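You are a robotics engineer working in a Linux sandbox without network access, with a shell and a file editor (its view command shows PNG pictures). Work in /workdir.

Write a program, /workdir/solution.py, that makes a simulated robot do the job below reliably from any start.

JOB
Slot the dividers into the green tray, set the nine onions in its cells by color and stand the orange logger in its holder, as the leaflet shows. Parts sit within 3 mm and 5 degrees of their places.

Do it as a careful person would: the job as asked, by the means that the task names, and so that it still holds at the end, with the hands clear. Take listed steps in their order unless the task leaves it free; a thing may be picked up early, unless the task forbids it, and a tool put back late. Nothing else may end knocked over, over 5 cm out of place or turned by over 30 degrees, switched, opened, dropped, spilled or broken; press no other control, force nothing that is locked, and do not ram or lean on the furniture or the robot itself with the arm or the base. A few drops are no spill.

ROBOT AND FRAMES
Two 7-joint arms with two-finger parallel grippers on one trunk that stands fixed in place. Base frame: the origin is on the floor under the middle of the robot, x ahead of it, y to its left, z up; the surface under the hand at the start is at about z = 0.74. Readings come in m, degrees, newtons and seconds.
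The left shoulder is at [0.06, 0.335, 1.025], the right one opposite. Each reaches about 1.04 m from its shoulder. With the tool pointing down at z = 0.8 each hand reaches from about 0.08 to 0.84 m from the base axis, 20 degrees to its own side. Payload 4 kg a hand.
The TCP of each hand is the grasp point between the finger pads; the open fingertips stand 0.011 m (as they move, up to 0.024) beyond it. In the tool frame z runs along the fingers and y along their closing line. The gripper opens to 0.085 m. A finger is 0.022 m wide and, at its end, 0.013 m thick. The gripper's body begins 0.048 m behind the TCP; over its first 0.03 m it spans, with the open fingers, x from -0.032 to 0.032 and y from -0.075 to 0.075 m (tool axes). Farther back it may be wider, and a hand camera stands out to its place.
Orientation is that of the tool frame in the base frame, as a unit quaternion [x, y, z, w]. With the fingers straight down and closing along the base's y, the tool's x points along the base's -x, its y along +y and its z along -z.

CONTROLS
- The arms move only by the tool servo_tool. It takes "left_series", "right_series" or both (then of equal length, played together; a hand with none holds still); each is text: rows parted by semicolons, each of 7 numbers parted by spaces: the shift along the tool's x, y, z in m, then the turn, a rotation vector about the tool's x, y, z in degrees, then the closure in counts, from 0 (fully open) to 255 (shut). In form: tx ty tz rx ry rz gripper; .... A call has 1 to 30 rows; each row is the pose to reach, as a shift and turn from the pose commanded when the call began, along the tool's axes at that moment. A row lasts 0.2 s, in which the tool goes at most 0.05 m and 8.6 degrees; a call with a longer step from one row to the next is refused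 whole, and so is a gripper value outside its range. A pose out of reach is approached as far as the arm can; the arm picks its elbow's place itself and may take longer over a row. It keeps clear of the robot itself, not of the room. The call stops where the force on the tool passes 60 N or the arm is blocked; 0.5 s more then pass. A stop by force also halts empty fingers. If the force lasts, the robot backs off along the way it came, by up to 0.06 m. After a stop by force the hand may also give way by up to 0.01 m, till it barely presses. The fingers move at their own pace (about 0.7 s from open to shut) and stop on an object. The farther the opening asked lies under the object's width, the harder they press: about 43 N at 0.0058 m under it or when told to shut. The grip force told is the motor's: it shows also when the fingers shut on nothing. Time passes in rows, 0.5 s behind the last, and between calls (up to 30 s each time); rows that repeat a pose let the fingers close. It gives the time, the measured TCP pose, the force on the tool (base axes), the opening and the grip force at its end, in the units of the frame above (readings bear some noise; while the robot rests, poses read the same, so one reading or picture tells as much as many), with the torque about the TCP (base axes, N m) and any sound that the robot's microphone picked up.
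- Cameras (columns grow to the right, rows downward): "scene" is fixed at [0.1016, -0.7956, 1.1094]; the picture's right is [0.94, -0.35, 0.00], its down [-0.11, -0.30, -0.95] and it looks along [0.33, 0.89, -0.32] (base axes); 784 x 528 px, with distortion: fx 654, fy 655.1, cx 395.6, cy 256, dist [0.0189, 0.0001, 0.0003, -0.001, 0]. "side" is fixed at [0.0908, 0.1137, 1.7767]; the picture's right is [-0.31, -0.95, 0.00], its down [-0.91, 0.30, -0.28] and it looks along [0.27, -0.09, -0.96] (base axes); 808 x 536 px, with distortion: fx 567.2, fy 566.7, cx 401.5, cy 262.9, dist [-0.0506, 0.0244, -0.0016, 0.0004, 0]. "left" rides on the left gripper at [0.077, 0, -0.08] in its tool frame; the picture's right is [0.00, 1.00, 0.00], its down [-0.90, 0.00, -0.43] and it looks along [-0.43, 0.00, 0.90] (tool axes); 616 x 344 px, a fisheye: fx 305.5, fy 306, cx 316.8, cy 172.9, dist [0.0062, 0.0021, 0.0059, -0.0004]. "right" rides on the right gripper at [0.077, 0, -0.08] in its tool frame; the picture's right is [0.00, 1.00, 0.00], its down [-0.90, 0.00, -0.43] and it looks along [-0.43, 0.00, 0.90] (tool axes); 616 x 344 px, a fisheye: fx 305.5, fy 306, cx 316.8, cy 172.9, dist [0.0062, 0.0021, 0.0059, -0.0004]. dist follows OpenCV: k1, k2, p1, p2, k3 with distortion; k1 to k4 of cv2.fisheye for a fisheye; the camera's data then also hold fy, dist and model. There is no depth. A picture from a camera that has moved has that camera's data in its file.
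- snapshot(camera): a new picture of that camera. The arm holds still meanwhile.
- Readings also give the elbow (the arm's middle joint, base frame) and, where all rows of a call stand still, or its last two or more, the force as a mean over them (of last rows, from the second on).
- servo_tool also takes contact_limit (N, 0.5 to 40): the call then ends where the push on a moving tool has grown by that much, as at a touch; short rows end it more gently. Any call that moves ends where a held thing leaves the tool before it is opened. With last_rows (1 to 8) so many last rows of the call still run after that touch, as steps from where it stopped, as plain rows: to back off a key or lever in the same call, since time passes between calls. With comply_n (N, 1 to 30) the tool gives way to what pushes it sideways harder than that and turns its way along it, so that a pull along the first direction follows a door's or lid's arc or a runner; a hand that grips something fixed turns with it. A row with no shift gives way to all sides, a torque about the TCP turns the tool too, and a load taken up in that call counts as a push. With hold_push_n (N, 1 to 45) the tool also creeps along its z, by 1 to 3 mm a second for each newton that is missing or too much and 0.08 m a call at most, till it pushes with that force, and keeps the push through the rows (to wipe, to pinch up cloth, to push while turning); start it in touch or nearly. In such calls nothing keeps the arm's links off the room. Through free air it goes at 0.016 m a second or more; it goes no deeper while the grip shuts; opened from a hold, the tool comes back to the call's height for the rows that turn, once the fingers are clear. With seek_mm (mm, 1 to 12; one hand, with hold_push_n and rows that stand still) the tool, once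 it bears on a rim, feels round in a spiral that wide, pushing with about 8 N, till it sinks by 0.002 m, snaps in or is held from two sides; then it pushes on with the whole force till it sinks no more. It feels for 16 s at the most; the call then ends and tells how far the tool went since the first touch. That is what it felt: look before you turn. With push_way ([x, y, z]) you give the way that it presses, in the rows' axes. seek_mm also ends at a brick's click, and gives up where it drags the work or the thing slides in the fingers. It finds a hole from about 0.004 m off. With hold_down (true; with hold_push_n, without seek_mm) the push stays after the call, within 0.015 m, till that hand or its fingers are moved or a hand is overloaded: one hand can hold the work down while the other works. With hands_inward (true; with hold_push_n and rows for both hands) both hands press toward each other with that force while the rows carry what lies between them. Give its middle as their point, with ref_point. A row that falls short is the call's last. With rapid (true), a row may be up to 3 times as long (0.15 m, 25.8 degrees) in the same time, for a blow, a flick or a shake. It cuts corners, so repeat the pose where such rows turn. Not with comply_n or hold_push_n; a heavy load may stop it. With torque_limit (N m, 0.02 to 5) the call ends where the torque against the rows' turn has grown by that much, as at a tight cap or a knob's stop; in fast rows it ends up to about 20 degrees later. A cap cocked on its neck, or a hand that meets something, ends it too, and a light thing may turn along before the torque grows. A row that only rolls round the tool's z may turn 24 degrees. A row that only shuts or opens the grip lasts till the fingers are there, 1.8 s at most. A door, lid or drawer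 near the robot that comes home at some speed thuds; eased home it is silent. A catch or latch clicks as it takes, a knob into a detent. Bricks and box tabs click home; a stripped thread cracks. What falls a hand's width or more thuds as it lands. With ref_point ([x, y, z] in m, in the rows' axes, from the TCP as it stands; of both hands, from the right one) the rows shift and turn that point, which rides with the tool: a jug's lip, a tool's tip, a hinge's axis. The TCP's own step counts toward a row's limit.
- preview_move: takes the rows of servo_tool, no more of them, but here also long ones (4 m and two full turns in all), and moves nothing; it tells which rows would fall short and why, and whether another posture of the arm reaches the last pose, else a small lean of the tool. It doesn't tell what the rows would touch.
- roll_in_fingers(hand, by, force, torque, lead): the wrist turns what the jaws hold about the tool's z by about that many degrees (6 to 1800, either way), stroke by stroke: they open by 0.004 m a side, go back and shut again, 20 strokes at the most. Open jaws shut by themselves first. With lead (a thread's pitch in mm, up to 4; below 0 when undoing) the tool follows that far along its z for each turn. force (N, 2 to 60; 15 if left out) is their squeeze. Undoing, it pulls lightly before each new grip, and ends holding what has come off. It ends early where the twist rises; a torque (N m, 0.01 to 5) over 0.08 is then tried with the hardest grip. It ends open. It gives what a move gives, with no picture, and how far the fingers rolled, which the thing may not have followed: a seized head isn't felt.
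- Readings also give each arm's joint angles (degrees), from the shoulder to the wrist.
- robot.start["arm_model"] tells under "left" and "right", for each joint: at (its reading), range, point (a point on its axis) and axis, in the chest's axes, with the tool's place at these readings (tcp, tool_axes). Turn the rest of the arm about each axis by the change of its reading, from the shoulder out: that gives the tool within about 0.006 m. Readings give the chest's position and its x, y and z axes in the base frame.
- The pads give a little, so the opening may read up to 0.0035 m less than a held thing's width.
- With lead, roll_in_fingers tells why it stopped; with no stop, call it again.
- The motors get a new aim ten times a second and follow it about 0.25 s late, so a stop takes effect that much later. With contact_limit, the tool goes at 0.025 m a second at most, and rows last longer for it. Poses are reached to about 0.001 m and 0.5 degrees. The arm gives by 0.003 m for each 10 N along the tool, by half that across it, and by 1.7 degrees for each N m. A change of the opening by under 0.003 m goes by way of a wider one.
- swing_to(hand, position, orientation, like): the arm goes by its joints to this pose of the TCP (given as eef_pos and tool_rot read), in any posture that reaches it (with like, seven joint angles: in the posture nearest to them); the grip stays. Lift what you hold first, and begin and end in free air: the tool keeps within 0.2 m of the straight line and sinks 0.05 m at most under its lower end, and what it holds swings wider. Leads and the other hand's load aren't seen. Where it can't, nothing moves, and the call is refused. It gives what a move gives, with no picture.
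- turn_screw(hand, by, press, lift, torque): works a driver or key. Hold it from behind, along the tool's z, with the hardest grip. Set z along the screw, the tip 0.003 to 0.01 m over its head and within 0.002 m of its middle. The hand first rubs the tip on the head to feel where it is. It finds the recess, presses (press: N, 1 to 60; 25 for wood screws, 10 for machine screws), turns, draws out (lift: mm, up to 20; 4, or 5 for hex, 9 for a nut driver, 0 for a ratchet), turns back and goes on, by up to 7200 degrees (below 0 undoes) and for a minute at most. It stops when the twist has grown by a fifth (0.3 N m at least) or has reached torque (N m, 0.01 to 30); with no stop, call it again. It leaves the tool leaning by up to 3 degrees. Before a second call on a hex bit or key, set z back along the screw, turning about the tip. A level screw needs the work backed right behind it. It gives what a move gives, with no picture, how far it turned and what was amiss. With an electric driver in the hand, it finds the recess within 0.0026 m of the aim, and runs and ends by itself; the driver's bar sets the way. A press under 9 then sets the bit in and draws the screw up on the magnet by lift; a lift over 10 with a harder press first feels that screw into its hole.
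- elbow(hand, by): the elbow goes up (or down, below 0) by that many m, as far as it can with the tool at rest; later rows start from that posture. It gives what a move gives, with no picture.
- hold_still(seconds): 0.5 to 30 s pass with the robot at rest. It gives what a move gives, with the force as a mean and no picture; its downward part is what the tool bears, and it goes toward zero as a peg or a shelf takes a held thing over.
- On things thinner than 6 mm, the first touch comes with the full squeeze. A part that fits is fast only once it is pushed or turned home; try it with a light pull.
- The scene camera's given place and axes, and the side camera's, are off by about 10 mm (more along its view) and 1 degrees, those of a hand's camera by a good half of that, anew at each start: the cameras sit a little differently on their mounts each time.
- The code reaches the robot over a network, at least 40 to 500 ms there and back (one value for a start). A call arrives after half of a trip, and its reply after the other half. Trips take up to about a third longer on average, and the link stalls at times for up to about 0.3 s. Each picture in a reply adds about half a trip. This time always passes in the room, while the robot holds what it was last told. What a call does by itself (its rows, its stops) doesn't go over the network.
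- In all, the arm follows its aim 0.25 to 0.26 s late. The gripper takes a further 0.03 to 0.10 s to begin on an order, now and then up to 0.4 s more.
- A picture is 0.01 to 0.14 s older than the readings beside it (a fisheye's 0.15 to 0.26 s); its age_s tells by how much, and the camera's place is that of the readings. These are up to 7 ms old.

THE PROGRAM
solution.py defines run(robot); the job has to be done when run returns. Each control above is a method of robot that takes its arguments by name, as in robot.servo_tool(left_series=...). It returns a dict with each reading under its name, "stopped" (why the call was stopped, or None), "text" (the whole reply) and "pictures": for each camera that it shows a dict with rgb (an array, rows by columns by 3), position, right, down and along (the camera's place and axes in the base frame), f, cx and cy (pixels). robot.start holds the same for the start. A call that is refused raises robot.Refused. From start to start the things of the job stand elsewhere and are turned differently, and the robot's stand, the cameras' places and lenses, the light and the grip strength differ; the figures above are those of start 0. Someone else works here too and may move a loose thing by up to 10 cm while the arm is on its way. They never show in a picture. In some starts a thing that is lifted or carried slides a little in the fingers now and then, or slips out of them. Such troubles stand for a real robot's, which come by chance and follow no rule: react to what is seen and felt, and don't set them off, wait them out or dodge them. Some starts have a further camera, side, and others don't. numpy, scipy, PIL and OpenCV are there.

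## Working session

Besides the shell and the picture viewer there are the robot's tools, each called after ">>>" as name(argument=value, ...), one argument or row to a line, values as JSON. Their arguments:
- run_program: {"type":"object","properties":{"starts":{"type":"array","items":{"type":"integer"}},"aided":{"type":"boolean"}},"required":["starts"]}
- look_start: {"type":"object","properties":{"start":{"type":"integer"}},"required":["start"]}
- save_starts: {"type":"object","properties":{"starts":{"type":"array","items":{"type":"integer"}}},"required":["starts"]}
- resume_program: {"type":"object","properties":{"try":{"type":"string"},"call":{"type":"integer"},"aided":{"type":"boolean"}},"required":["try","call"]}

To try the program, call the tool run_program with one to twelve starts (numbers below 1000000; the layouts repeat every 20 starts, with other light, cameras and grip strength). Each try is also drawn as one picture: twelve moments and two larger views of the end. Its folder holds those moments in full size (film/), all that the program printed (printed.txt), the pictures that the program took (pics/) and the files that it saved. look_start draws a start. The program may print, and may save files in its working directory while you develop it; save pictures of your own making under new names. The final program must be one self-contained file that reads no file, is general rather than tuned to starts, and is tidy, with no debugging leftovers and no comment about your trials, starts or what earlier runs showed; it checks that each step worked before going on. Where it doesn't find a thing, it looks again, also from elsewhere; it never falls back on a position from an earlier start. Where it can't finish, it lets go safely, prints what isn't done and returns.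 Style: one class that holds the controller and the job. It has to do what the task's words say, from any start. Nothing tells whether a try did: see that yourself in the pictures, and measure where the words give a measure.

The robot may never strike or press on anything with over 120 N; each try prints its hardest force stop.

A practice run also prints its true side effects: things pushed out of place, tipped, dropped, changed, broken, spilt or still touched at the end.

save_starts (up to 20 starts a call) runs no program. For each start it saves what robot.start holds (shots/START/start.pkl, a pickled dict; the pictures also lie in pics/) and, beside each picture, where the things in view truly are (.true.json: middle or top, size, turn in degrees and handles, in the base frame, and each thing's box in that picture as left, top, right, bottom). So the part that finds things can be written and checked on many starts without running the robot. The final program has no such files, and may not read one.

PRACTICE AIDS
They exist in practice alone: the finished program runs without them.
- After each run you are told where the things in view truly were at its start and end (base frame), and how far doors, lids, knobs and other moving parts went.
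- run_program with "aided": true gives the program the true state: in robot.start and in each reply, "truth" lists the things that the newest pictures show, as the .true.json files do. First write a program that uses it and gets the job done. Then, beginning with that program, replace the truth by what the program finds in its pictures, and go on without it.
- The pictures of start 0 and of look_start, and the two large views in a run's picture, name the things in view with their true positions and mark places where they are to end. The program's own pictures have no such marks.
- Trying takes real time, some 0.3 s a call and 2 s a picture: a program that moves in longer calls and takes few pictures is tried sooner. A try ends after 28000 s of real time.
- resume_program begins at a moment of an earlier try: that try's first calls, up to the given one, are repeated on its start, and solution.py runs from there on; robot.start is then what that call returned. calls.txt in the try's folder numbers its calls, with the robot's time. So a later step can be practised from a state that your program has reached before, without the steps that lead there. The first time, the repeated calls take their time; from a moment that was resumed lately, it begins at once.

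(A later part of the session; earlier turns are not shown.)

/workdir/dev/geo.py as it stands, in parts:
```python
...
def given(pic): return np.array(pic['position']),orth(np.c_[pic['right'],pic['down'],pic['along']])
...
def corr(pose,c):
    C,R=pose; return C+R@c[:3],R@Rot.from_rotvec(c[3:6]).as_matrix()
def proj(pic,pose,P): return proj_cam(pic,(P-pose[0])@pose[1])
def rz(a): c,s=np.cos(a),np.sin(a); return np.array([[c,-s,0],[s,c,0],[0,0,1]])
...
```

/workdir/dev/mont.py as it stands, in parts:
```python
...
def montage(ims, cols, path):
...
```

View /workdir/runs/005_start25/film.png

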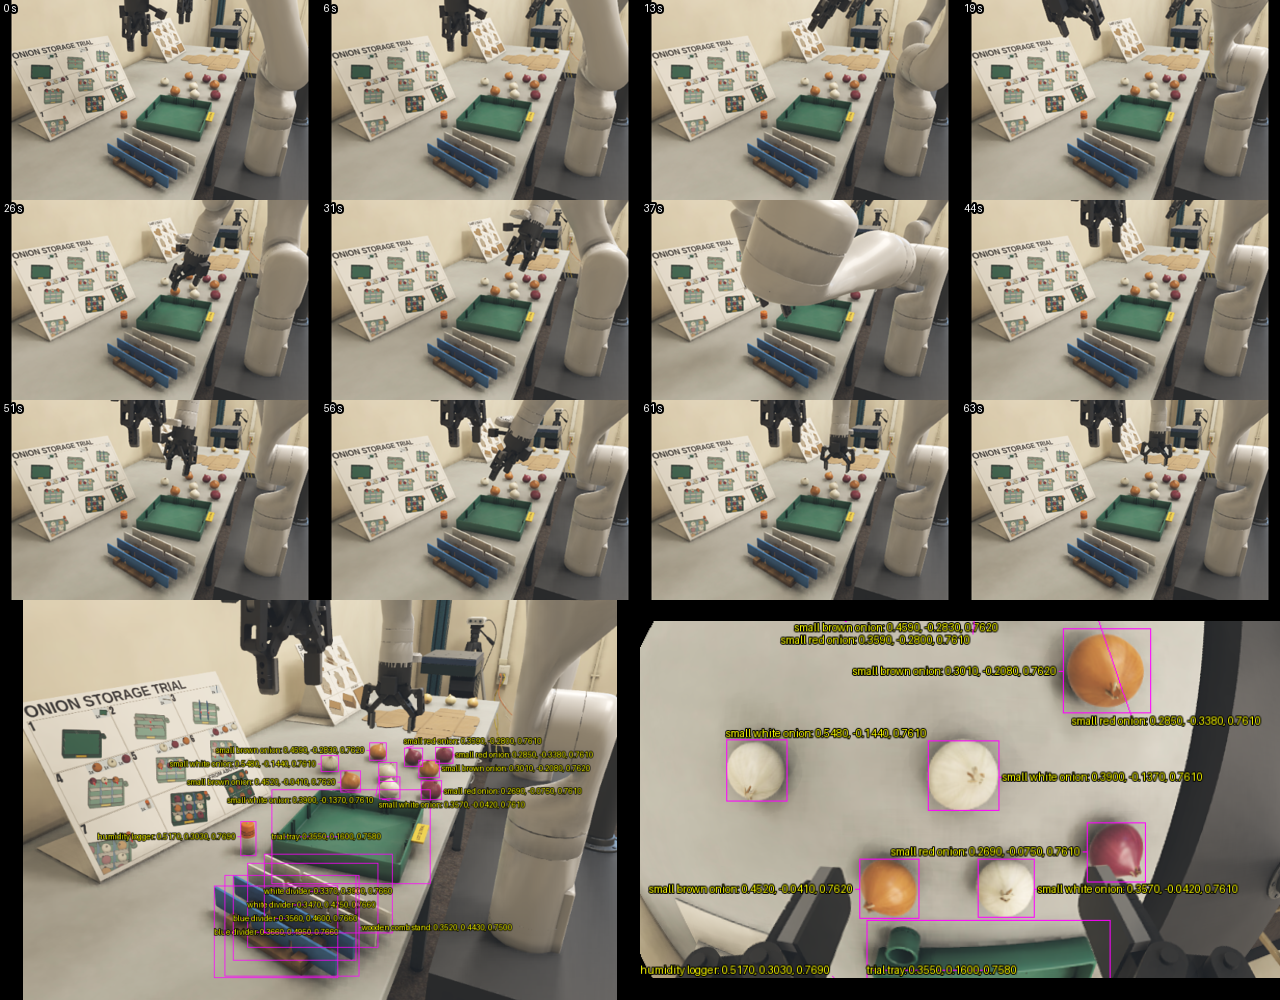

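```bash
cd /workdir; ls; ls dev runs; cat dev/base.py; cat dev/geo.py; cat solution.py
```

```text
dev
pics
runs
shots
solution.py
start0
view
dev:
base.py
fit1.py
fit2.py
fit3.py
geo.py
mont.py
x_eef_R.pkl
x_eef_chroma.pkl
x_given_R.pkl
x_given_chroma.pkl
x_mix_R.pkl
x_mix_chroma.pkl

runs:
002_start0
003_start0
004_start0
005_start20
005_start21
005_start22
005_start23
005_start24
005_start25
005_start26
005_start27
005_start28
005_start29
import numpy as np, cv2, time, pickle
from scipy.spatial.transform import Rotation as Rot
DOWN = np.diag([-1.0, 1.0, -1.0])
def rz(a): return Rot.from_euler('z', a, degrees=True).as_matrix()
def tool_down(yaw=0.0, pitch=0.0):
    return rz(yaw) @ Rot.from_euler('y', -pitch, degrees=True).as_matrix() @ DOWN
class Base:
    def __init__(self, robot):
        self.robot = robot; self.state = robot.start
        self.grip = {'left': 0, 'right': 0}; self.log = []
        self.cmd = {h: self.pose(h) for h in ('left','right')}
    def pose(self, hand):
        return np.array(self.state[hand + '_eef_pos'], float), Rot.from_quat(self.state[hand + '_tool_rot']).as_matrix()
    def move(self, hand, p=None, R=None, grip=None, step=0.04, turn=7.5, hold=2, **kw):
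        p0, R0 = self.cmd[hand]
        if R is None: R = R0
        if p is None: p = p0
        if grip is not None: self.grip[hand] = grip
        d = R0.T @ (np.array(p) - p0); r = Rot.from_matrix(R0.T @ R).as_rotvec(degrees=True)
        n = int(max(1, np.ceil(np.linalg.norm(d) / step), np.ceil(np.linalg.norm(r) / turn)))
        rows = '; '.join(' '.join('%.6f' % v for v in np.r_[d * min(k,n) / n, r * min(k,n) / n]) + ' %d' % self.grip[hand] for k in range(1, min(30,n + hold)+1))
        t=time.time()
        self.state = self.robot.servo_tool(**{hand + '_series': rows}, **kw)
        s=self.state
        self.cmd[hand]=(np.array(p,float),R)
        pm,Rm=self.pose(hand)
        print('move', hand, np.round(p,4), 'err mm', np.round((pm-p)*1000,1), 'deg', np.round(Rot.from_matrix(Rm@R.T).as_rotvec(degrees=True),2), 'F', s[hand+'_wrist_force'], s[hand+'_finger_gap'], s['stopped'], 'clock', s['clock'], 'J', s[hand+'_joint angles'], s.get(hand+' joints allow a turn about the tool\'s z of'))
        if s['stopped']: self.cmd[hand]=(pm,Rm)
        return s
    def look(self, hand, target, dist, yaw=0, pitch=0, **kw):
        R = tool_down(yaw, pitch)
        along = R @ np.array([-0.43, 0, 0.903])
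        p = np.array(target) - along * dist - R @ np.array([0.077, 0, -0.08])
        self.move(hand, p, R, **kw)
        return self.snap(hand)
    def snap(self, cam, tag=''):
        s = self.robot.snapshot(camera=cam)
        pic = s['pictures'][cam]
        self.log.append((tag, cam, pic, {k: v for k, v in self.state.items() if k not in ('pictures',)}, s.get('truth')))
        return pic
    def dump(self):
        pickle.dump(self.log, open('log.pkl', 'wb'))
import numpy as np, cv2
from scipy.spatial.transform import Rotation as Rot
from scipy.optimize import least_squares
from scipy.ndimage import map_coordinates, gaussian_filter1d
np.set_printoptions(precision=4,suppress=True,linewidth=200)
def orth(M):
    u,_,v=np.linalg.svd(M); return u@v
def proj_cam(pic,Q):
    r=np.hypot(Q[...,0],Q[...,1])+1e-12; th=np.arctan2(r,Q[...,2]); k=pic['dist']; t2=th*th
    td=th*(1+t2*(k[0]+t2*(k[1]+t2*(k[2]+t2*k[3]))))
    return np.stack([pic['f']*td*Q[...,0]/r+pic['cx'],pic['fy']*td*Q[...,1]/r+pic['cy']],-1)
def rays_cam(pic,uv):
    uv=np.asarray(uv,float); x=(uv[...,0]-pic['cx'])/pic['f']; y=(uv[...,1]-pic['cy'])/pic['fy']; td=np.hypot(x,y)+1e-12; th=td.copy(); k=pic['dist']
    for _ in range(8):
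        t2=th*th; th=td/(1+t2*(k[0]+t2*(k[1]+t2*(k[2]+t2*k[3]))))
    s=np.sin(th)/td
    return np.stack([x*s,y*s,np.cos(th)],-1)
def given(pic): return np.array(pic['position']),orth(np.c_[pic['right'],pic['down'],pic['along']])
M0=Rot.from_euler('y',-25.5,degrees=True).as_matrix()@np.array([[0,-1,0],[1,0,0],[0,0,1.]])
def from_eef(st,h):
    R=Rot.from_quat(st[h+'_tool_rot']).as_matrix()
    return np.array(st[h+'_eef_pos'])+R@[0.077,0,-0.08],R@M0
def corr(pose,c):
    C,R=pose; return C+R@c[:3],R@Rot.from_rotvec(c[3:6]).as_matrix()
def proj(pic,pose,P): return proj_cam(pic,(P-pose[0])@pose[1])
def rz(a): c,s=np.cos(a),np.sin(a); return np.array([[c,-s,0],[s,c,0],[0,0,1]])
def sample(img,uv):
    sh=uv.shape[:-1]; m=uv.reshape(-1,1,2).astype(np.float32)
    out=[cv2.remap(img,m[i:i+30000,:,0],m[i:i+30000,:,1],cv2.INTER_LINEAR,borderMode=cv2.BORDER_REPLICATE) for i in range(0,len(m),30000)]
    return np.concatenate(out).reshape(sh+img.shape[2:])
import numpy as np, cv2, time, pickle
from scipy.spatial.transform import Rotation as Rot
DOWN = np.diag([-1.0, 1.0, -1.0])
def rz(a): return Rot.from_euler('z', a, degrees=True).as_matrix()
def tool_down(yaw=0.0, pitch=0.0):
    return rz(yaw) @ Rot.from_euler('y', -pitch, degrees=True).as_matrix() @ DOWN
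class Base:
    def __init__(self, robot):
        self.robot = robot; self.state = robot.start
        self.grip = {'left': 0, 'right': 0}; self.log = []
        self.cmd = {h: self.pose(h) for h in ('left','right')}
    def pose(self, hand):
        return np.array(self.state[hand + '_eef_pos'], float), Rot.from_quat(self.state[hand + '_tool_rot']).as_matrix()
    def move(self, hand, p=None, R=None, grip=None, step=0.04, turn=7.5, hold=2, **kw):
        p0, R0 = self.cmd[hand]
        if R is None: R = R0
        if p is None: p = p0
        if grip is not None: self.grip[hand] = grip
        d = R0.T @ (np.array(p) - p0); r = Rot.from_matrix(R0.T @ R).as_rotvec(degrees=True)
        n = int(max(1, np.ceil(np.linalg.norm(d) / step), np.ceil(np.linalg.norm(r) / turn)))
        rows = '; '.join(' '.join('%.6f' % v for v in np.r_[d * min(k,n) / n, r * min(k,n) / n]) + ' %d' % self.grip[hand] for k in range(1, min(30,n + hold)+1))
        t=time.time()
        self.state = self.robot.servo_tool(**{hand + '_series': rows}, **kw)
        s=self.state
        self.cmd[hand]=(np.array(p,float),R)
        pm,Rm=self.pose(hand)
        print('move', hand, np.round(p,4), 'err mm', np.round((pm-p)*1000,1), 'deg', np.round(Rot.from_matrix(Rm@R.T).as_rotvec(degrees=True),2), 'F', s[hand+'_wrist_force'], s[hand+'_finger_gap'], s['stopped'], 'clock', s['clock'], 'J', s[hand+'_joint angles'], s.get(hand+' joints allow a turn about the tool\'s z of'))
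        if s['stopped']: self.cmd[hand]=(pm,Rm)
        return s
    def look(self, hand, target, dist, yaw=0, pitch=0, **kw):
        R = tool_down(yaw, pitch)
        along = R @ np.array([-0.43, 0, 0.903])
        p = np.array(target) - along * dist - R @ np.array([0.077, 0, -0.08])
        self.move(hand, p, R, **kw)
        return self.snap(hand)
    def snap(self, cam, tag=''):
        s = self.robot.snapshot(camera=cam)
        pic = s['pictures'][cam]
        self.log.append((tag, cam, pic, {k: v for k, v in self.state.items() if k not in ('pictures',)}, s.get('truth')))
        return pic
    def dump(self):
        pickle.dump(self.log, open('log.pkl', 'wb'))
def run(robot):
    b = Base(robot)
    T = robot.start['truth']
    yaw = {'left':0,'right':0}
    sgn = {h: np.sign(robot.start['arm_model'][h]['axis'][6][2]) for h in yaw}
    sh = {'left':np.array([0.06,0.335]),'right':np.array([0.06,-0.335])}
    az = lambda h,p: np.degrees(np.arctan2(*(np.array(p[:2])-sh[h])[::-1]))
    def go(h,p,y,pitch=0):
        j=b.state[h+'_joint angles'][6]; p0=b.cmd[h][0]
        c=min((y+360*k for k in range(-2,3)), key=lambda v: abs(j+sgn[h]*(v-yaw[h]-az(h,p)+az(h,p0))))
        if abs(c-yaw[h])>150:
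            b.move(h,(p0+p)/2,tool_down((c+yaw[h])/2,pitch/2),hold=0,turn=8)
        b.move(h,p,tool_down(c,pitch),hold=1,turn=8); yaw[h]=c
    def look(h,t,d,y,pitch,tag):
        R=tool_down(y,pitch); p=np.array(t)-R@np.array([-0.43,0,0.903])*d-R@np.array([0.077,0,-0.08])
        go(h,p,y,pitch); b.snap(h,tag)
    tr=[t for t in T if t['name']=='trial tray'][0]
    c=np.array(tr['centre'])+rz(tr['yaw'])@[-0.016,0.0115,0.019]
    go('right',np.array([0.38,-0.33,1.08]),180,-30); b.snap('right','survey')
    go('left',np.array([0.38,0.17,1.08]),180,-30); b.snap('left','survey')
    go('left',np.array([0.45,0.17,1.08]),180,-55); b.snap('left','leaflet')
    go('left',np.array([0.45,0.40,1.08]),90,-25); b.snap('left','survey')
    a=az('left',c)+180
    for dy,pitch,d,o in [(-80,-25,0.27,(0.05,0)),(-40,-5,0.27,(0,0.04)),(0,-25,0.2,(0,0)),(40,-5,0.27,(0,-0.04)),(80,-25,0.27,(-0.05,0))]:
        look('left',c+rz(a+dy)@[-0.0,o[0]+o[1],0],d,a+dy,pitch,'cal')
    ds=[t for t in T if 'divider' in t['name']]
    rc=np.mean([t['centre'] for t in ds],0)+[0,0,0.016]; ry=ds[0]['yaw']+180
    look('left',rc,0.26,ry,-15,'rack')
    look('left',rc,0.2,ry-90,-15,'rack90')
    lg=[t for t in T if 'logger' in t['name']][0]['centre']
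    look('left',np.array(lg)+[0,0,0.029],0.24,180,-35,'logger')
    go('left',np.array([0.32,0.45,1.05]),180,0)
    a=az('right',c)+180
    for dy,pitch,d,o in [(70,-25,0.27,(0.05,0)),(0,-10,0.26,(0,0)),(0,-30,0.2,(0,0)),(-70,-25,0.27,(-0.05,0))]:
        look('right',c+rz(a+dy)@[-0.0,o[0]+o[1],0],d,a+dy,pitch,'cal')
    on=sorted([t for t in T if 'white onion' in t['name']],key=lambda t:t['centre'][0])
    go('right',np.array(on[0]['centre'])+[0,0,0.2],180,0)
    for t in on[:2]:
        go('right',np.array(t['centre'])+[0,0,0.12],90,0); b.snap('right','onion')
    b.dump()
```

```bash
cd /workdir; cat dev/fit3.py; cat dev/mont.py; python3 -c "
import pickle
s=pickle.load(open('shots/0/start.pkl','rb'))
for k,v in s.items():
    if k not in ('pictures','truth','text'): print(k, v)
"
```

```text
from geo import *
import pickle,sys
from mont import montage
L=[l for l in pickle.load(open('../runs/004_start0/log.pkl','rb')) if l[1]=='left']+[l for l in pickle.load(open('../runs/003_start0/log.pkl','rb')) if l[1]=='left'][:8]
def edges(a,b,n=40):
    P=[];T=[];N=[]
    for sx,sy in[(1,0),(-1,0),(0,1),(0,-1)]:
        t=np.linspace(-1,1,n)*.92
        p=np.c_[np.full(n,sx*a),t*b,np.zeros(n)] if sx else np.c_[t*a,np.full(n,sy*b),np.zeros(n)]
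        P.append(p);T.append(np.tile([abs(sy),abs(sx),0],(n,1)));N.append(np.tile([sx,sy,0],(n,1)))
    return map(np.concatenate,(P,T,N))
def world(x):
    P,T,N=edges(x[4],x[5]); R=rz(x[2]); return P@R.T+[x[0],x[1],x[3]],T@R.T,N@R.T
for mode in ['given','eef','mix']:
 for sig in ['chroma']:
  poses=[given(l[2]) if mode=='given' else from_eef(l[3],'left') if mode=='eef' else (from_eef(l[3],'left')[0],given(l[2])[1]) for l in L]
  x=np.r_[0.387,0.091,np.radians(88),0.777,0.1215,0.113,np.zeros(6),0.0,0.0]
  for it,w in enumerate([20,12,6,4,3,3]):
    obs=[];vis=[]
    for l,pose in zip(L,poses):
        pic=l[2]; f=pic['rgb'].astype(np.float32); cp=corr(pose,x[6:12])
        P,T,N=world(x); uv=proj(pic,cp,P); t=proj(pic,cp,P+T*1e-3)-uv; t/=np.linalg.norm(t,axis=1)[:,None]; n=np.c_[t[:,1],-t[:,0]]
        n*=np.sign(((proj(pic,cp,P+N*1e-3)-uv)*n).sum(1))[:,None]
        ok=(((cp[0]-P)*N).sum(1)<-0.003)&(uv[:,0]>8)&(uv[:,0]<600)&(uv[:,1]>8)&(uv[:,1]<336)
        s=np.arange(-w-3,w+3.01,.25); pr=sample(f,uv[:,None]+s[None,:,None]*n[:,None])
        ch=(pr[...,1]-pr[...,0]); 
        g=-gaussian_filter1d(ch,3,axis=1,order=1) if sig=='chroma' or it<2 else gaussian_filter1d(pr[...,0],3,axis=1,order=1)
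        k=g[:,12:-12].argmax(1)+12; i=np.arange(len(k)); d=(g[i,k-1]-g[i,k+1])/(2*(g[i,k-1]-2*g[i,k]+g[i,k+1])-1e-9)
        off=s[k]+.25*np.clip(d,-1,1)
        ok&=(ch[i,k-10]>18)&(np.abs(ch[i,k+10])<14)&(pr[i,k+10].min(1)>100)
        obs.append((np.where(ok)[0],(uv+off[:,None]*n)[ok],n[ok]))
    def res(x,split=False):
        P,T,N=world(x); r=[]
        for l,pose,(i,q,n) in zip(L,poses,obs):
            cp=corr(pose,x[6:12]); v=cp[0]-P[i]; 
            # rounded rim: centre line inset by rr, silhouette offset along the normal to the view ray
            rr=x[13]; nn=np.cross(T[i],v); nn/=np.linalg.norm(nn,axis=1)[:,None]; nn*=np.sign(nn[:,2])[:,None]
            Q=P[i]-rr*(N[i]+[0,0,1])+rr*nn
            r.append(((proj(l[2],cp,Q)-q)*n).sum(1)+x[12])
        return r if split else np.concatenate(r+[x[6:9]/0.01*.3,x[9:12]/0.02*.3,[x[12]*.3,(x[13]-.001)*30000]])
    o=least_squares(res,x,loss='soft_l1',f_scale=.3,x_scale=np.r_[np.full(12,1e-3),1,1e-3]); x=o.x
  r=res(x,True)
  print(mode,sig,x[:2],np.degrees(x[2]).round(2),x[3:6],x[6:9]*1000,np.degrees(x[9:12]),x[12:],'rms',np.sqrt(np.mean(np.concatenate(r)**2)).round(3),[round(float(np.sqrt(np.mean(a**2))),2) for a in r])
  pickle.dump(x,open(f'x_{mode}_{sig}.pkl','wb'))
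import cv2, numpy as np, sys
def montage(ims, cols, path):
    h=max(i.shape[0] for i in ims); w=max(i.shape[1] for i in ims)
    rows=(len(ims)+cols-1)//cols
    M=np.zeros((rows*h,cols*w,3),np.uint8)
    for k,i in enumerate(ims):
        if i.ndim==2: i=cv2.cvtColor(i,cv2.COLOR_GRAY2BGR)
        r,c=divmod(k,cols); M[r*h:r*h+i.shape[0],c*w:c*w+i.shape[1]]=i
    cv2.imwrite(path,M)
stopped None
clock 0.0
left_eef_pos [0.5232, 0.1472, 1.035]
left_tool_rot [0.0, 1.0, 0.0, 0.0]
left_wrist_force [-0.3, 0.0, -0.5]
left_moment [0.01, -0.01, -0.02]
left_finger_gap 0.0851
left_gripper_force 0.1
left_joint angles [1.7, 30.5, -34.3, 72.8, 16.8, 81.6, 145.3]
left_elbow [0.2736, 0.3275, 1.3894]
right_eef_pos [0.4908, -0.2333, 1.0314]
right_tool_rot [0.001, 1.0, 0.0, 0.001]
right_wrist_force [-0.1, 0.3, -0.1]
right_moment [0.01, -0.03, -0.01]
right_finger_gap 0.0853
right_gripper_force 0.3
right_joint angles [-26.0, 32.1, -64.3, 84.5, 29.0, 81.4, 140.9]
right_elbow [0.2534, -0.4338, 1.383]
chest position [-0.0001, 0.0002, 1.0248]
chest axes [[1.0, -0.0004, 0.0], [0.0004, 1.0, 0.0], [0.0, 0.0, 1.0]]
arm_model {'left': {'at': [1.72, 30.54, -34.31, 72.83, 16.83, 81.55, 145.31], 'range': [[-175.0, 175.0], [-126.0, 126.0], [-175.0, 175.0], [2.0, 145.0], [-175.0, 175.0], [-117.0, 117.0], [-175.0, 175.0]], 'point': [[0.06, 0.33, -0.1284], [0.0602, 0.3354, 0.0], [0.1672, 0.3385, 0.1812], [0.2708, 0.3302, 0.3642], [0.437, 0.2076, 0.3355], [0.5231, 0.1478, 0.3199], [0.523, 0.1476, 0.1525]], 'axis': [[0.0, 0.0, -1.0], [0.03, 0.9996, 0.0], [0.5079, -0.0152, 0.8613], [0.51, 0.8111, -0.2864], [0.8132, -0.5632, -0.1468], [0.5693, 0.8221, 0.0], [0.0001, -0.0001, -1.0]], 'slides': [False, False, False, False, False, False, False], 'tcp': [0.523, 0.1476, 0.0104], 'tool_axes': [[-1.0, 0.0002, -0.0001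], [0.0002, 1.0, -0.0001], [0.0001, -0.0001, -1.0]]}, 'right': {'at': [-26.03, 32.1, -64.3, 84.52, 29.0, 81.4, 140.86], 'range': [[-175.0, 175.0], [-126.0, 126.0], [-175.0, 175.0], [2.0, 145.0], [-175.0, 175.0], [-117.0, 117.0], [-175.0, 175.0]], 'point': [[0.06, -0.33, -0.1284], [0.0576, -0.3348, 0.0], [0.1553, -0.3896, 0.1782], [0.2526, -0.4341, 0.3595], [0.4095, -0.2996, 0.3316], [0.4907, -0.2334, 0.3159], [0.4908, -0.2332, 0.1484]], 'axis': [[0.0, 0.0, 1.0], [0.4389, 0.8985, 0.0], [-0.4775, 0.2332, -0.8471], [-0.4956, 0.7246, 0.4789], [-0.7678, -0.6232, 0.1485], [-0.6303, 0.7763, -0.0007], [-0.0013, -0.0002, 1.0]], 'slides': [False, False, False, False, False, False, False], 'tcp': [0.491, -0.2332, 0.0064], 'tool_axes': [[-1.0, 0.0012, -0.0013], [0.0012, 1.0, 0.0002], [0.0013, 0.0002, -1.0]]}}
```

View /workdir/start0/pics/000_scene.png

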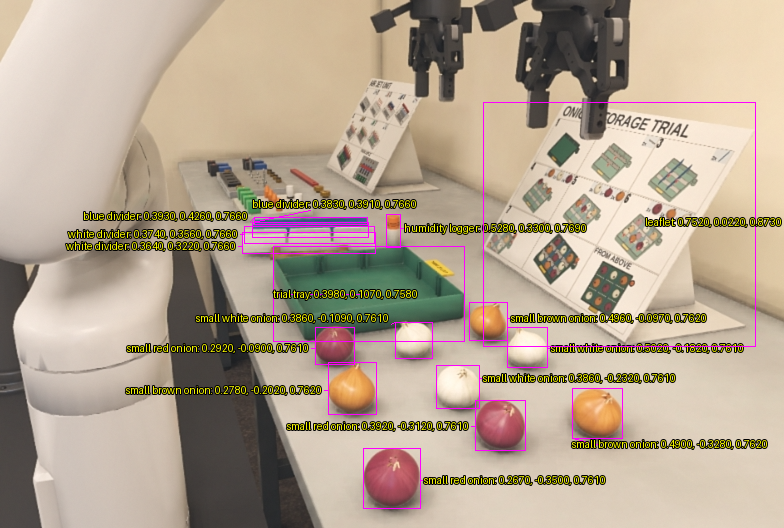

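```bash
cd /workdir/dev; python3 -c "
import pickle,cv2
from mont import montage
L=pickle.load(open('../runs/003_start0/log.pkl','rb'))
print([(l[0],l[1]) for l in L])
montage([l[2]['rgb'][...,::-1] for l in L[:12]],3,'../view/a.png')
import json
print(json.load(open('../shots/0/pics/000_scene.true.json')))
" | cut -c1-2500
```

```text
[('', 'left'), ('', 'left'), ('', 'left'), ('', 'left'), ('', 'left'), ('', 'left'), ('', 'left'), ('', 'left'), ('', 'left'), ('', 'left'), ('', 'left'), ('', 'left'), ('', 'left'), ('', 'left'), ('', 'left'), ('', 'left'), ('', 'left'), ('', 'left'), ('', 'right'), ('', 'right')]
{'time_s': 0.0, 'things': [{'name': 'trial tray', 'centre': [0.398, 0.107, 0.758], 'size': [0.275, 0.248, 0.037], 'yaw': 88.0, 'tilt': 0, 'foot_top_z': [0.74, 0.777], 'box': [273, 246, 464, 341]}, {'name': 'white divider', 'centre': [0.374, 0.356, 0.766], 'size': [0.235, 0.004, 0.032], 'yaw': -16.0, 'tilt': 0, 'foot_top_z': [0.75, 0.782], 'box': [244, 226, 374, 243]}, {'name': 'blue divider', 'centre': [0.393, 0.426, 0.766], 'size': [0.217, 0.004, 0.032], 'yaw': -16.0, 'tilt': 0, 'foot_top_z': [0.75, 0.782], 'box': [254, 217, 367, 224]}, {'name': 'white divider', 'centre': [0.364, 0.322, 0.766], 'size': [0.235, 0.004, 0.032], 'yaw': -16.0, 'tilt': 0, 'foot_top_z': [0.75, 0.782], 'box': [242, 232, 375, 253]}, {'name': 'blue divider', 'centre': [0.383, 0.391, 0.766], 'size': [0.217, 0.004, 0.032], 'yaw': -16.0, 'tilt': 0, 'foot_top_z': [0.75, 0.782], 'box': [252, 222, 368, 237]}, {'name': 'humidity logger', 'centre': [0.528, 0.33, 0.769], 'size': [0.024, 0.024, 0.058], 'yaw': 43.0, 'tilt': 0, 'foot_top_z': [0.74, 0.798], 'box': [386, 214, 400, 247]}, {'name': 'small white onion', 'centre': [0.386, -0.232, 0.761], 'size': [0.046, 0.046, 0.041], 'yaw': -94.0, 'tilt':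 0, 'foot_top_z': [0.74, 0.781], 'box': [436, 365, 479, 408]}, {'name': 'small brown onion', 'centre': [0.49, -0.328, 0.762], 'size': [0.048, 0.049, 0.043], 'yaw': -83.0, 'tilt': 0, 'foot_top_z': [0.74, 0.783], 'box': [572, 388, 622, 438]}, {'name': 'small red onion', 'centre': [0.292, -0.09, 0.761], 'size': [0.047, 0.048, 0.042], 'yaw': -109.0, 'tilt': 0, 'foot_top_z': [0.74, 0.782], 'box': [315, 327, 354, 364]}, {'name': 'small brown onion', 'centre': [0.496, -0.097, 0.762], 'size': [0.048, 0.049, 0.043], 'yaw': -11.0, 'tilt': 0, 'foot_top_z': [0.74, 0.783], 'box': [469, 302, 507, 340]}, {'name': 'small red onion', 'centre': [0.267, -0.35, 0.761], 'size': [0.047, 0.048, 0.042], 'yaw': -101.0, 'tilt': 0, 'foot_top_z': [0.74, 0.782], 'box': [363, 448, 420, 508]}, {'name': 'small white onion', 'centre': [0.502, -0.182, 0.761], 'size': [0.046, 0.046, 0.041], 'yaw': 119.0, 'tilt': 0, 'foot_top_z': [0.74, 0.781], 'box': [507, 327, 547, 367]}, {'name': 'small red onion', 'centre': [0.392, -0.312, 0.761], 'size': [0.047, 0.048, 0.042], 'yaw': -81.0, 'tilt': 0, 'foot_top_z': [0.74, 0.782], 'box': [475, 400, 525, 450]}, {'name': 'small white onion', 'centre': [0.386, -0.109, 0.761], 'size': [0.046, 0.046, 0.041], 'yaw': 173.0, 'tilt': 0, 'foot_top_z': [0.74, 0.781], 'box': [395, 322, 432, 358]}, {'name': '
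```

View /workdir/view/a.png

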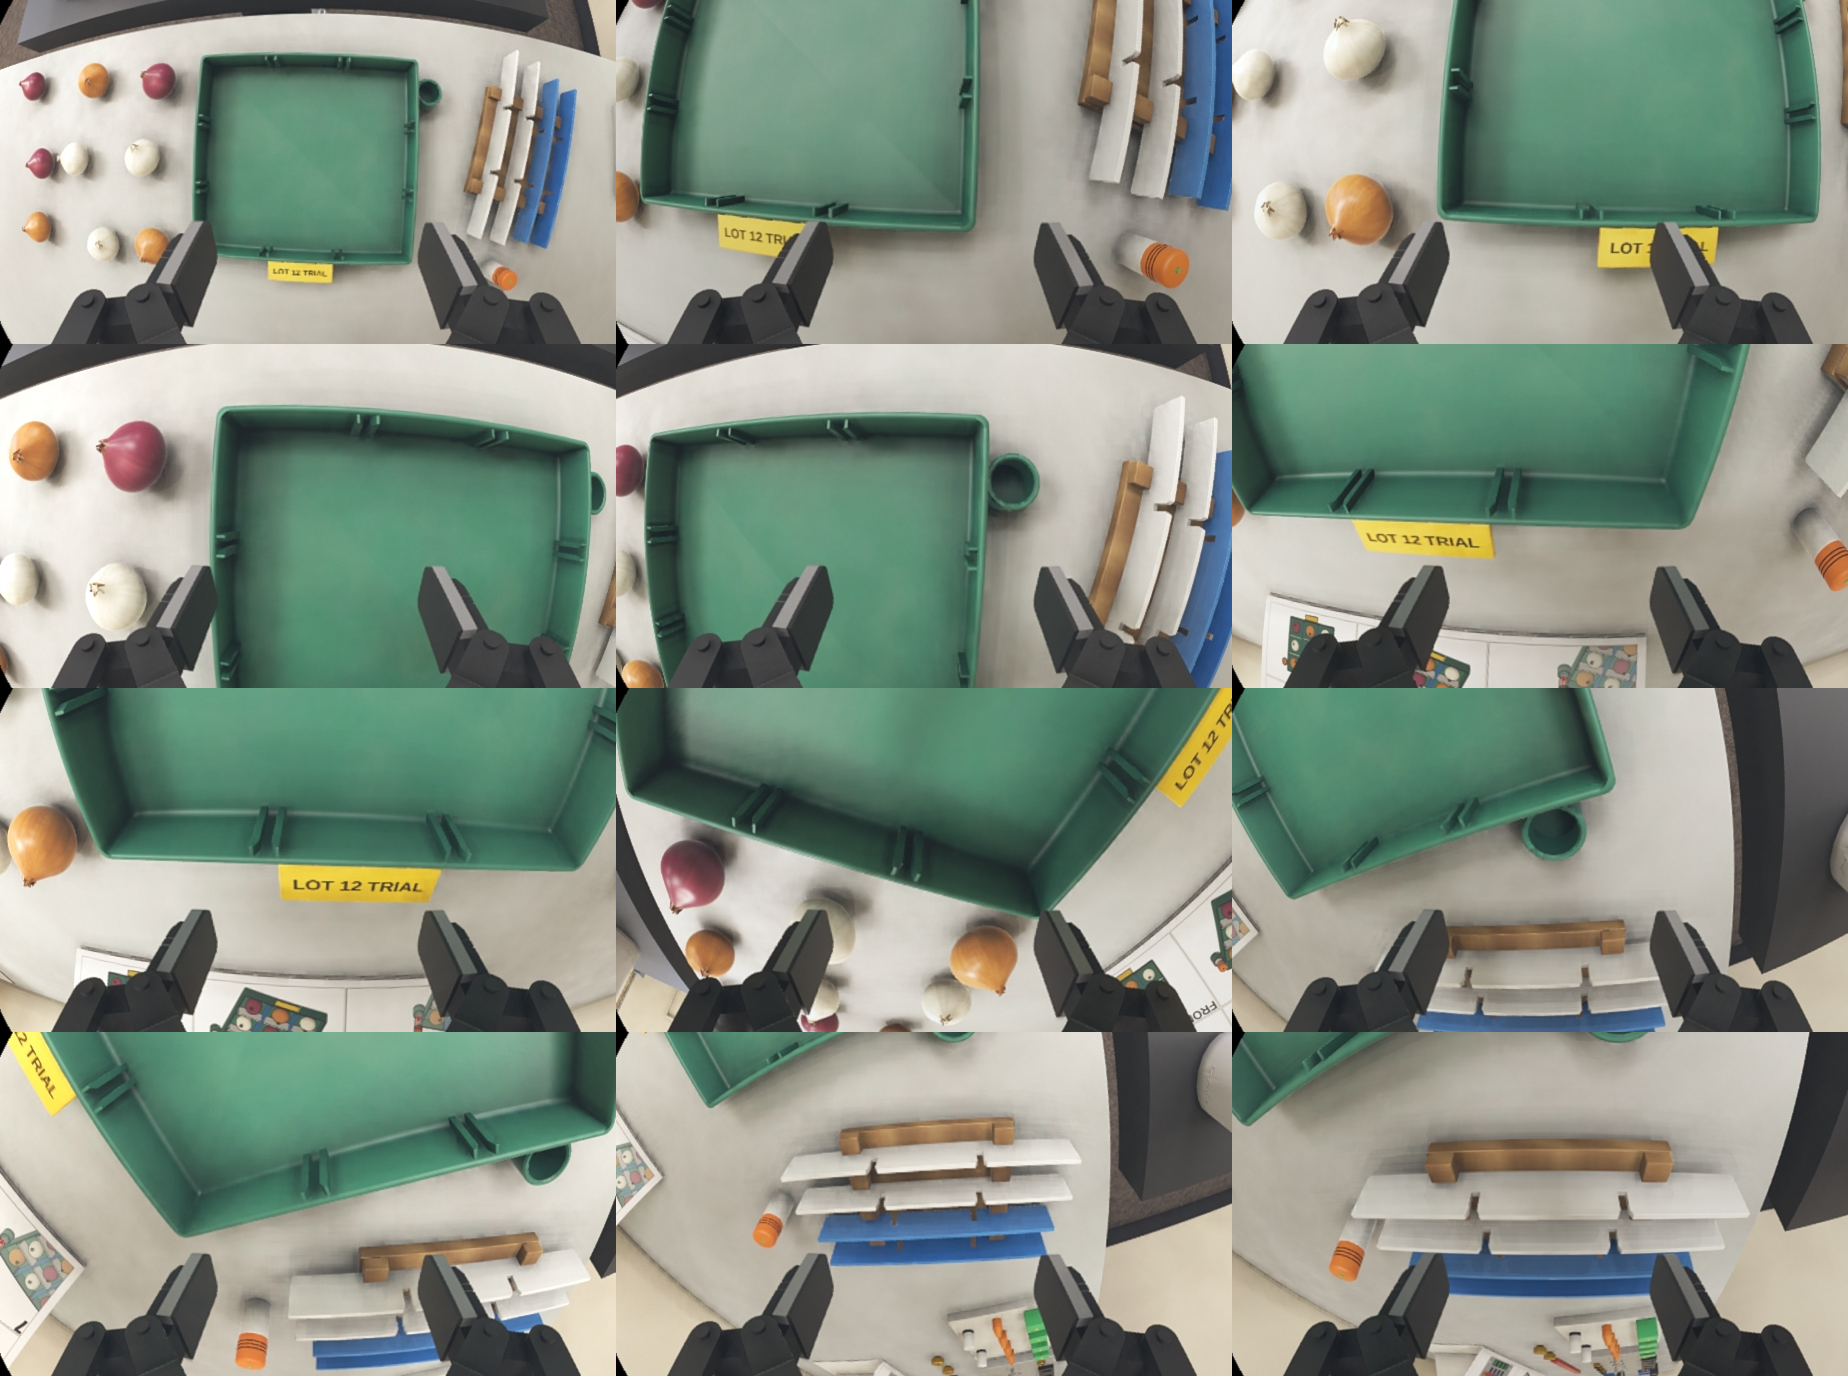

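```bash
cd /workdir/dev; cat > lf.py <<'E'
import pickle,cv2,json,numpy as np
from mont import montage
ims=[]
for n in range(20):
    t=json.load(open(f'../shots/{n}/pics/000_scene.true.json'))['things']
    im=cv2.imread(f'../shots/{n}/pics/000_scene.png')
    l=[x for x in t if x['name']=='leaflet']
    if not l: print(n,'none'); continue
    b=l[0]['box']; c=im[max(0,b[1]):b[3],max(0,b[0]):b[2]]
    c=cv2.resize(c,(400,340),interpolation=cv2.INTER_CUBIC); cv2.putText(c,str(n),(5,25),0,1,(0,0,255),2); ims.append(c)
montage(ims,5,'../view/a.png')
E
python3 lf.py
```

```text
2 none
5 none
6 none
7 none
10 none
11 none
12 none
13 none
15 none
16 none
19 none
```

View /workdir/view/a.png

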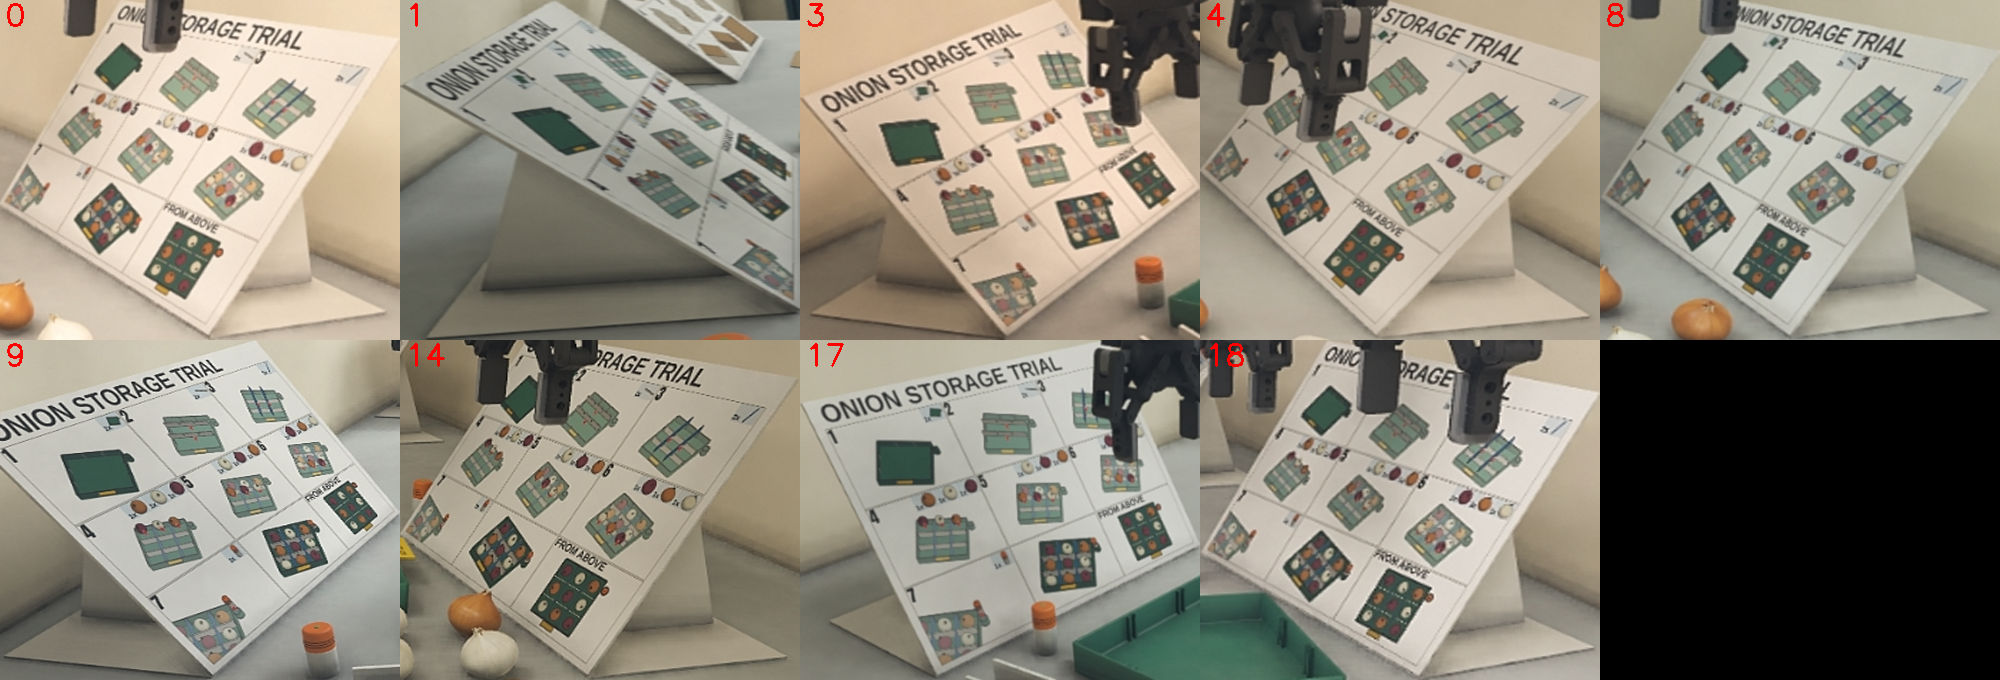

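```bash
cd /workdir/dev; python3 fit3.py | head -1; cat > m1.py <<'E'
from geo import *
import pickle
from mont import montage
x=pickle.load(open('x_given_chroma.pkl','rb'))
L3=[l for l in pickle.load(open('../runs/003_start0/log.pkl','rb')) if l[1]=='left']
L4=[l for l in pickle.load(open('../runs/004_start0/log.pkl','rb')) if l[1]=='left']
def rect(l,c,z,half=0.025,res=0.000125):
    g=np.arange(-half,half,res); X,Y=np.meshgrid(c[0]+g,c[1]-g)
    P=np.stack([X,Y,np.zeros_like(X)],-1)@rz(x[2]).T+[x[0],x[1],z]
    uv=proj(l[2],corr(given(l[2]),x[6:12]),P).astype(np.float32)
    im=cv2.remap(l[2]['rgb'],uv[...,0],uv[...,1],cv2.INTER_CUBIC)[...,::-1]
    im=np.clip(im.astype(float)*1.8,0,255).astype(np.uint8).copy()
    n=len(g)
    for k in range(0,n,40):
        for j in range(0,n,40): cv2.circle(im,(k,j),1,(0,0,255) if (k==n//2 or j==n//2) else (0,255,255),-1)
    return im
def best(c,n=4):
    P=rz(x[2])@np.r_[c,0]+[x[0],x[1],0.775]; o=[]
    for l in L3+L4:
        cp=corr(given(l[2]),x[6:12]); uv=proj(l[2],cp,P)
        if 30<uv[0]<590 and 25<uv[1]<215 or (230<uv[0]<400 and 20<uv[1]<320): o.append((np.linalg.norm(cp[0]-P),l))
    o.sort(key=lambda t:t[0]); return [t[1] for t in o[:n]]
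ims=[]
for c,z in [((0.0395,-0.1095),0.775),((0.1185,0.0365),0.775),((0.138,0.08),0.765)]:
    for l in best(c): ims.append(rect(l,c,z))
montage(ims,4,'../view/a.png')
E
python3 m1.py
```

```text
given chroma [0.3856 0.0917] 88.27 [0.7767 0.1217 0.1127] [ 1.3092  1.9914 -3.8505] [-0.5449 -0.6185 -0.2282] [0.1493 0.001 ] rms 0.252 [0.22, 0.16, 0.15, 0.2, 0.23, 0.28, 0.28, 0.22, 0.15, 0.39, 0.58, 0.25, 0.19, 0.17, 0.22, 0.22]
```

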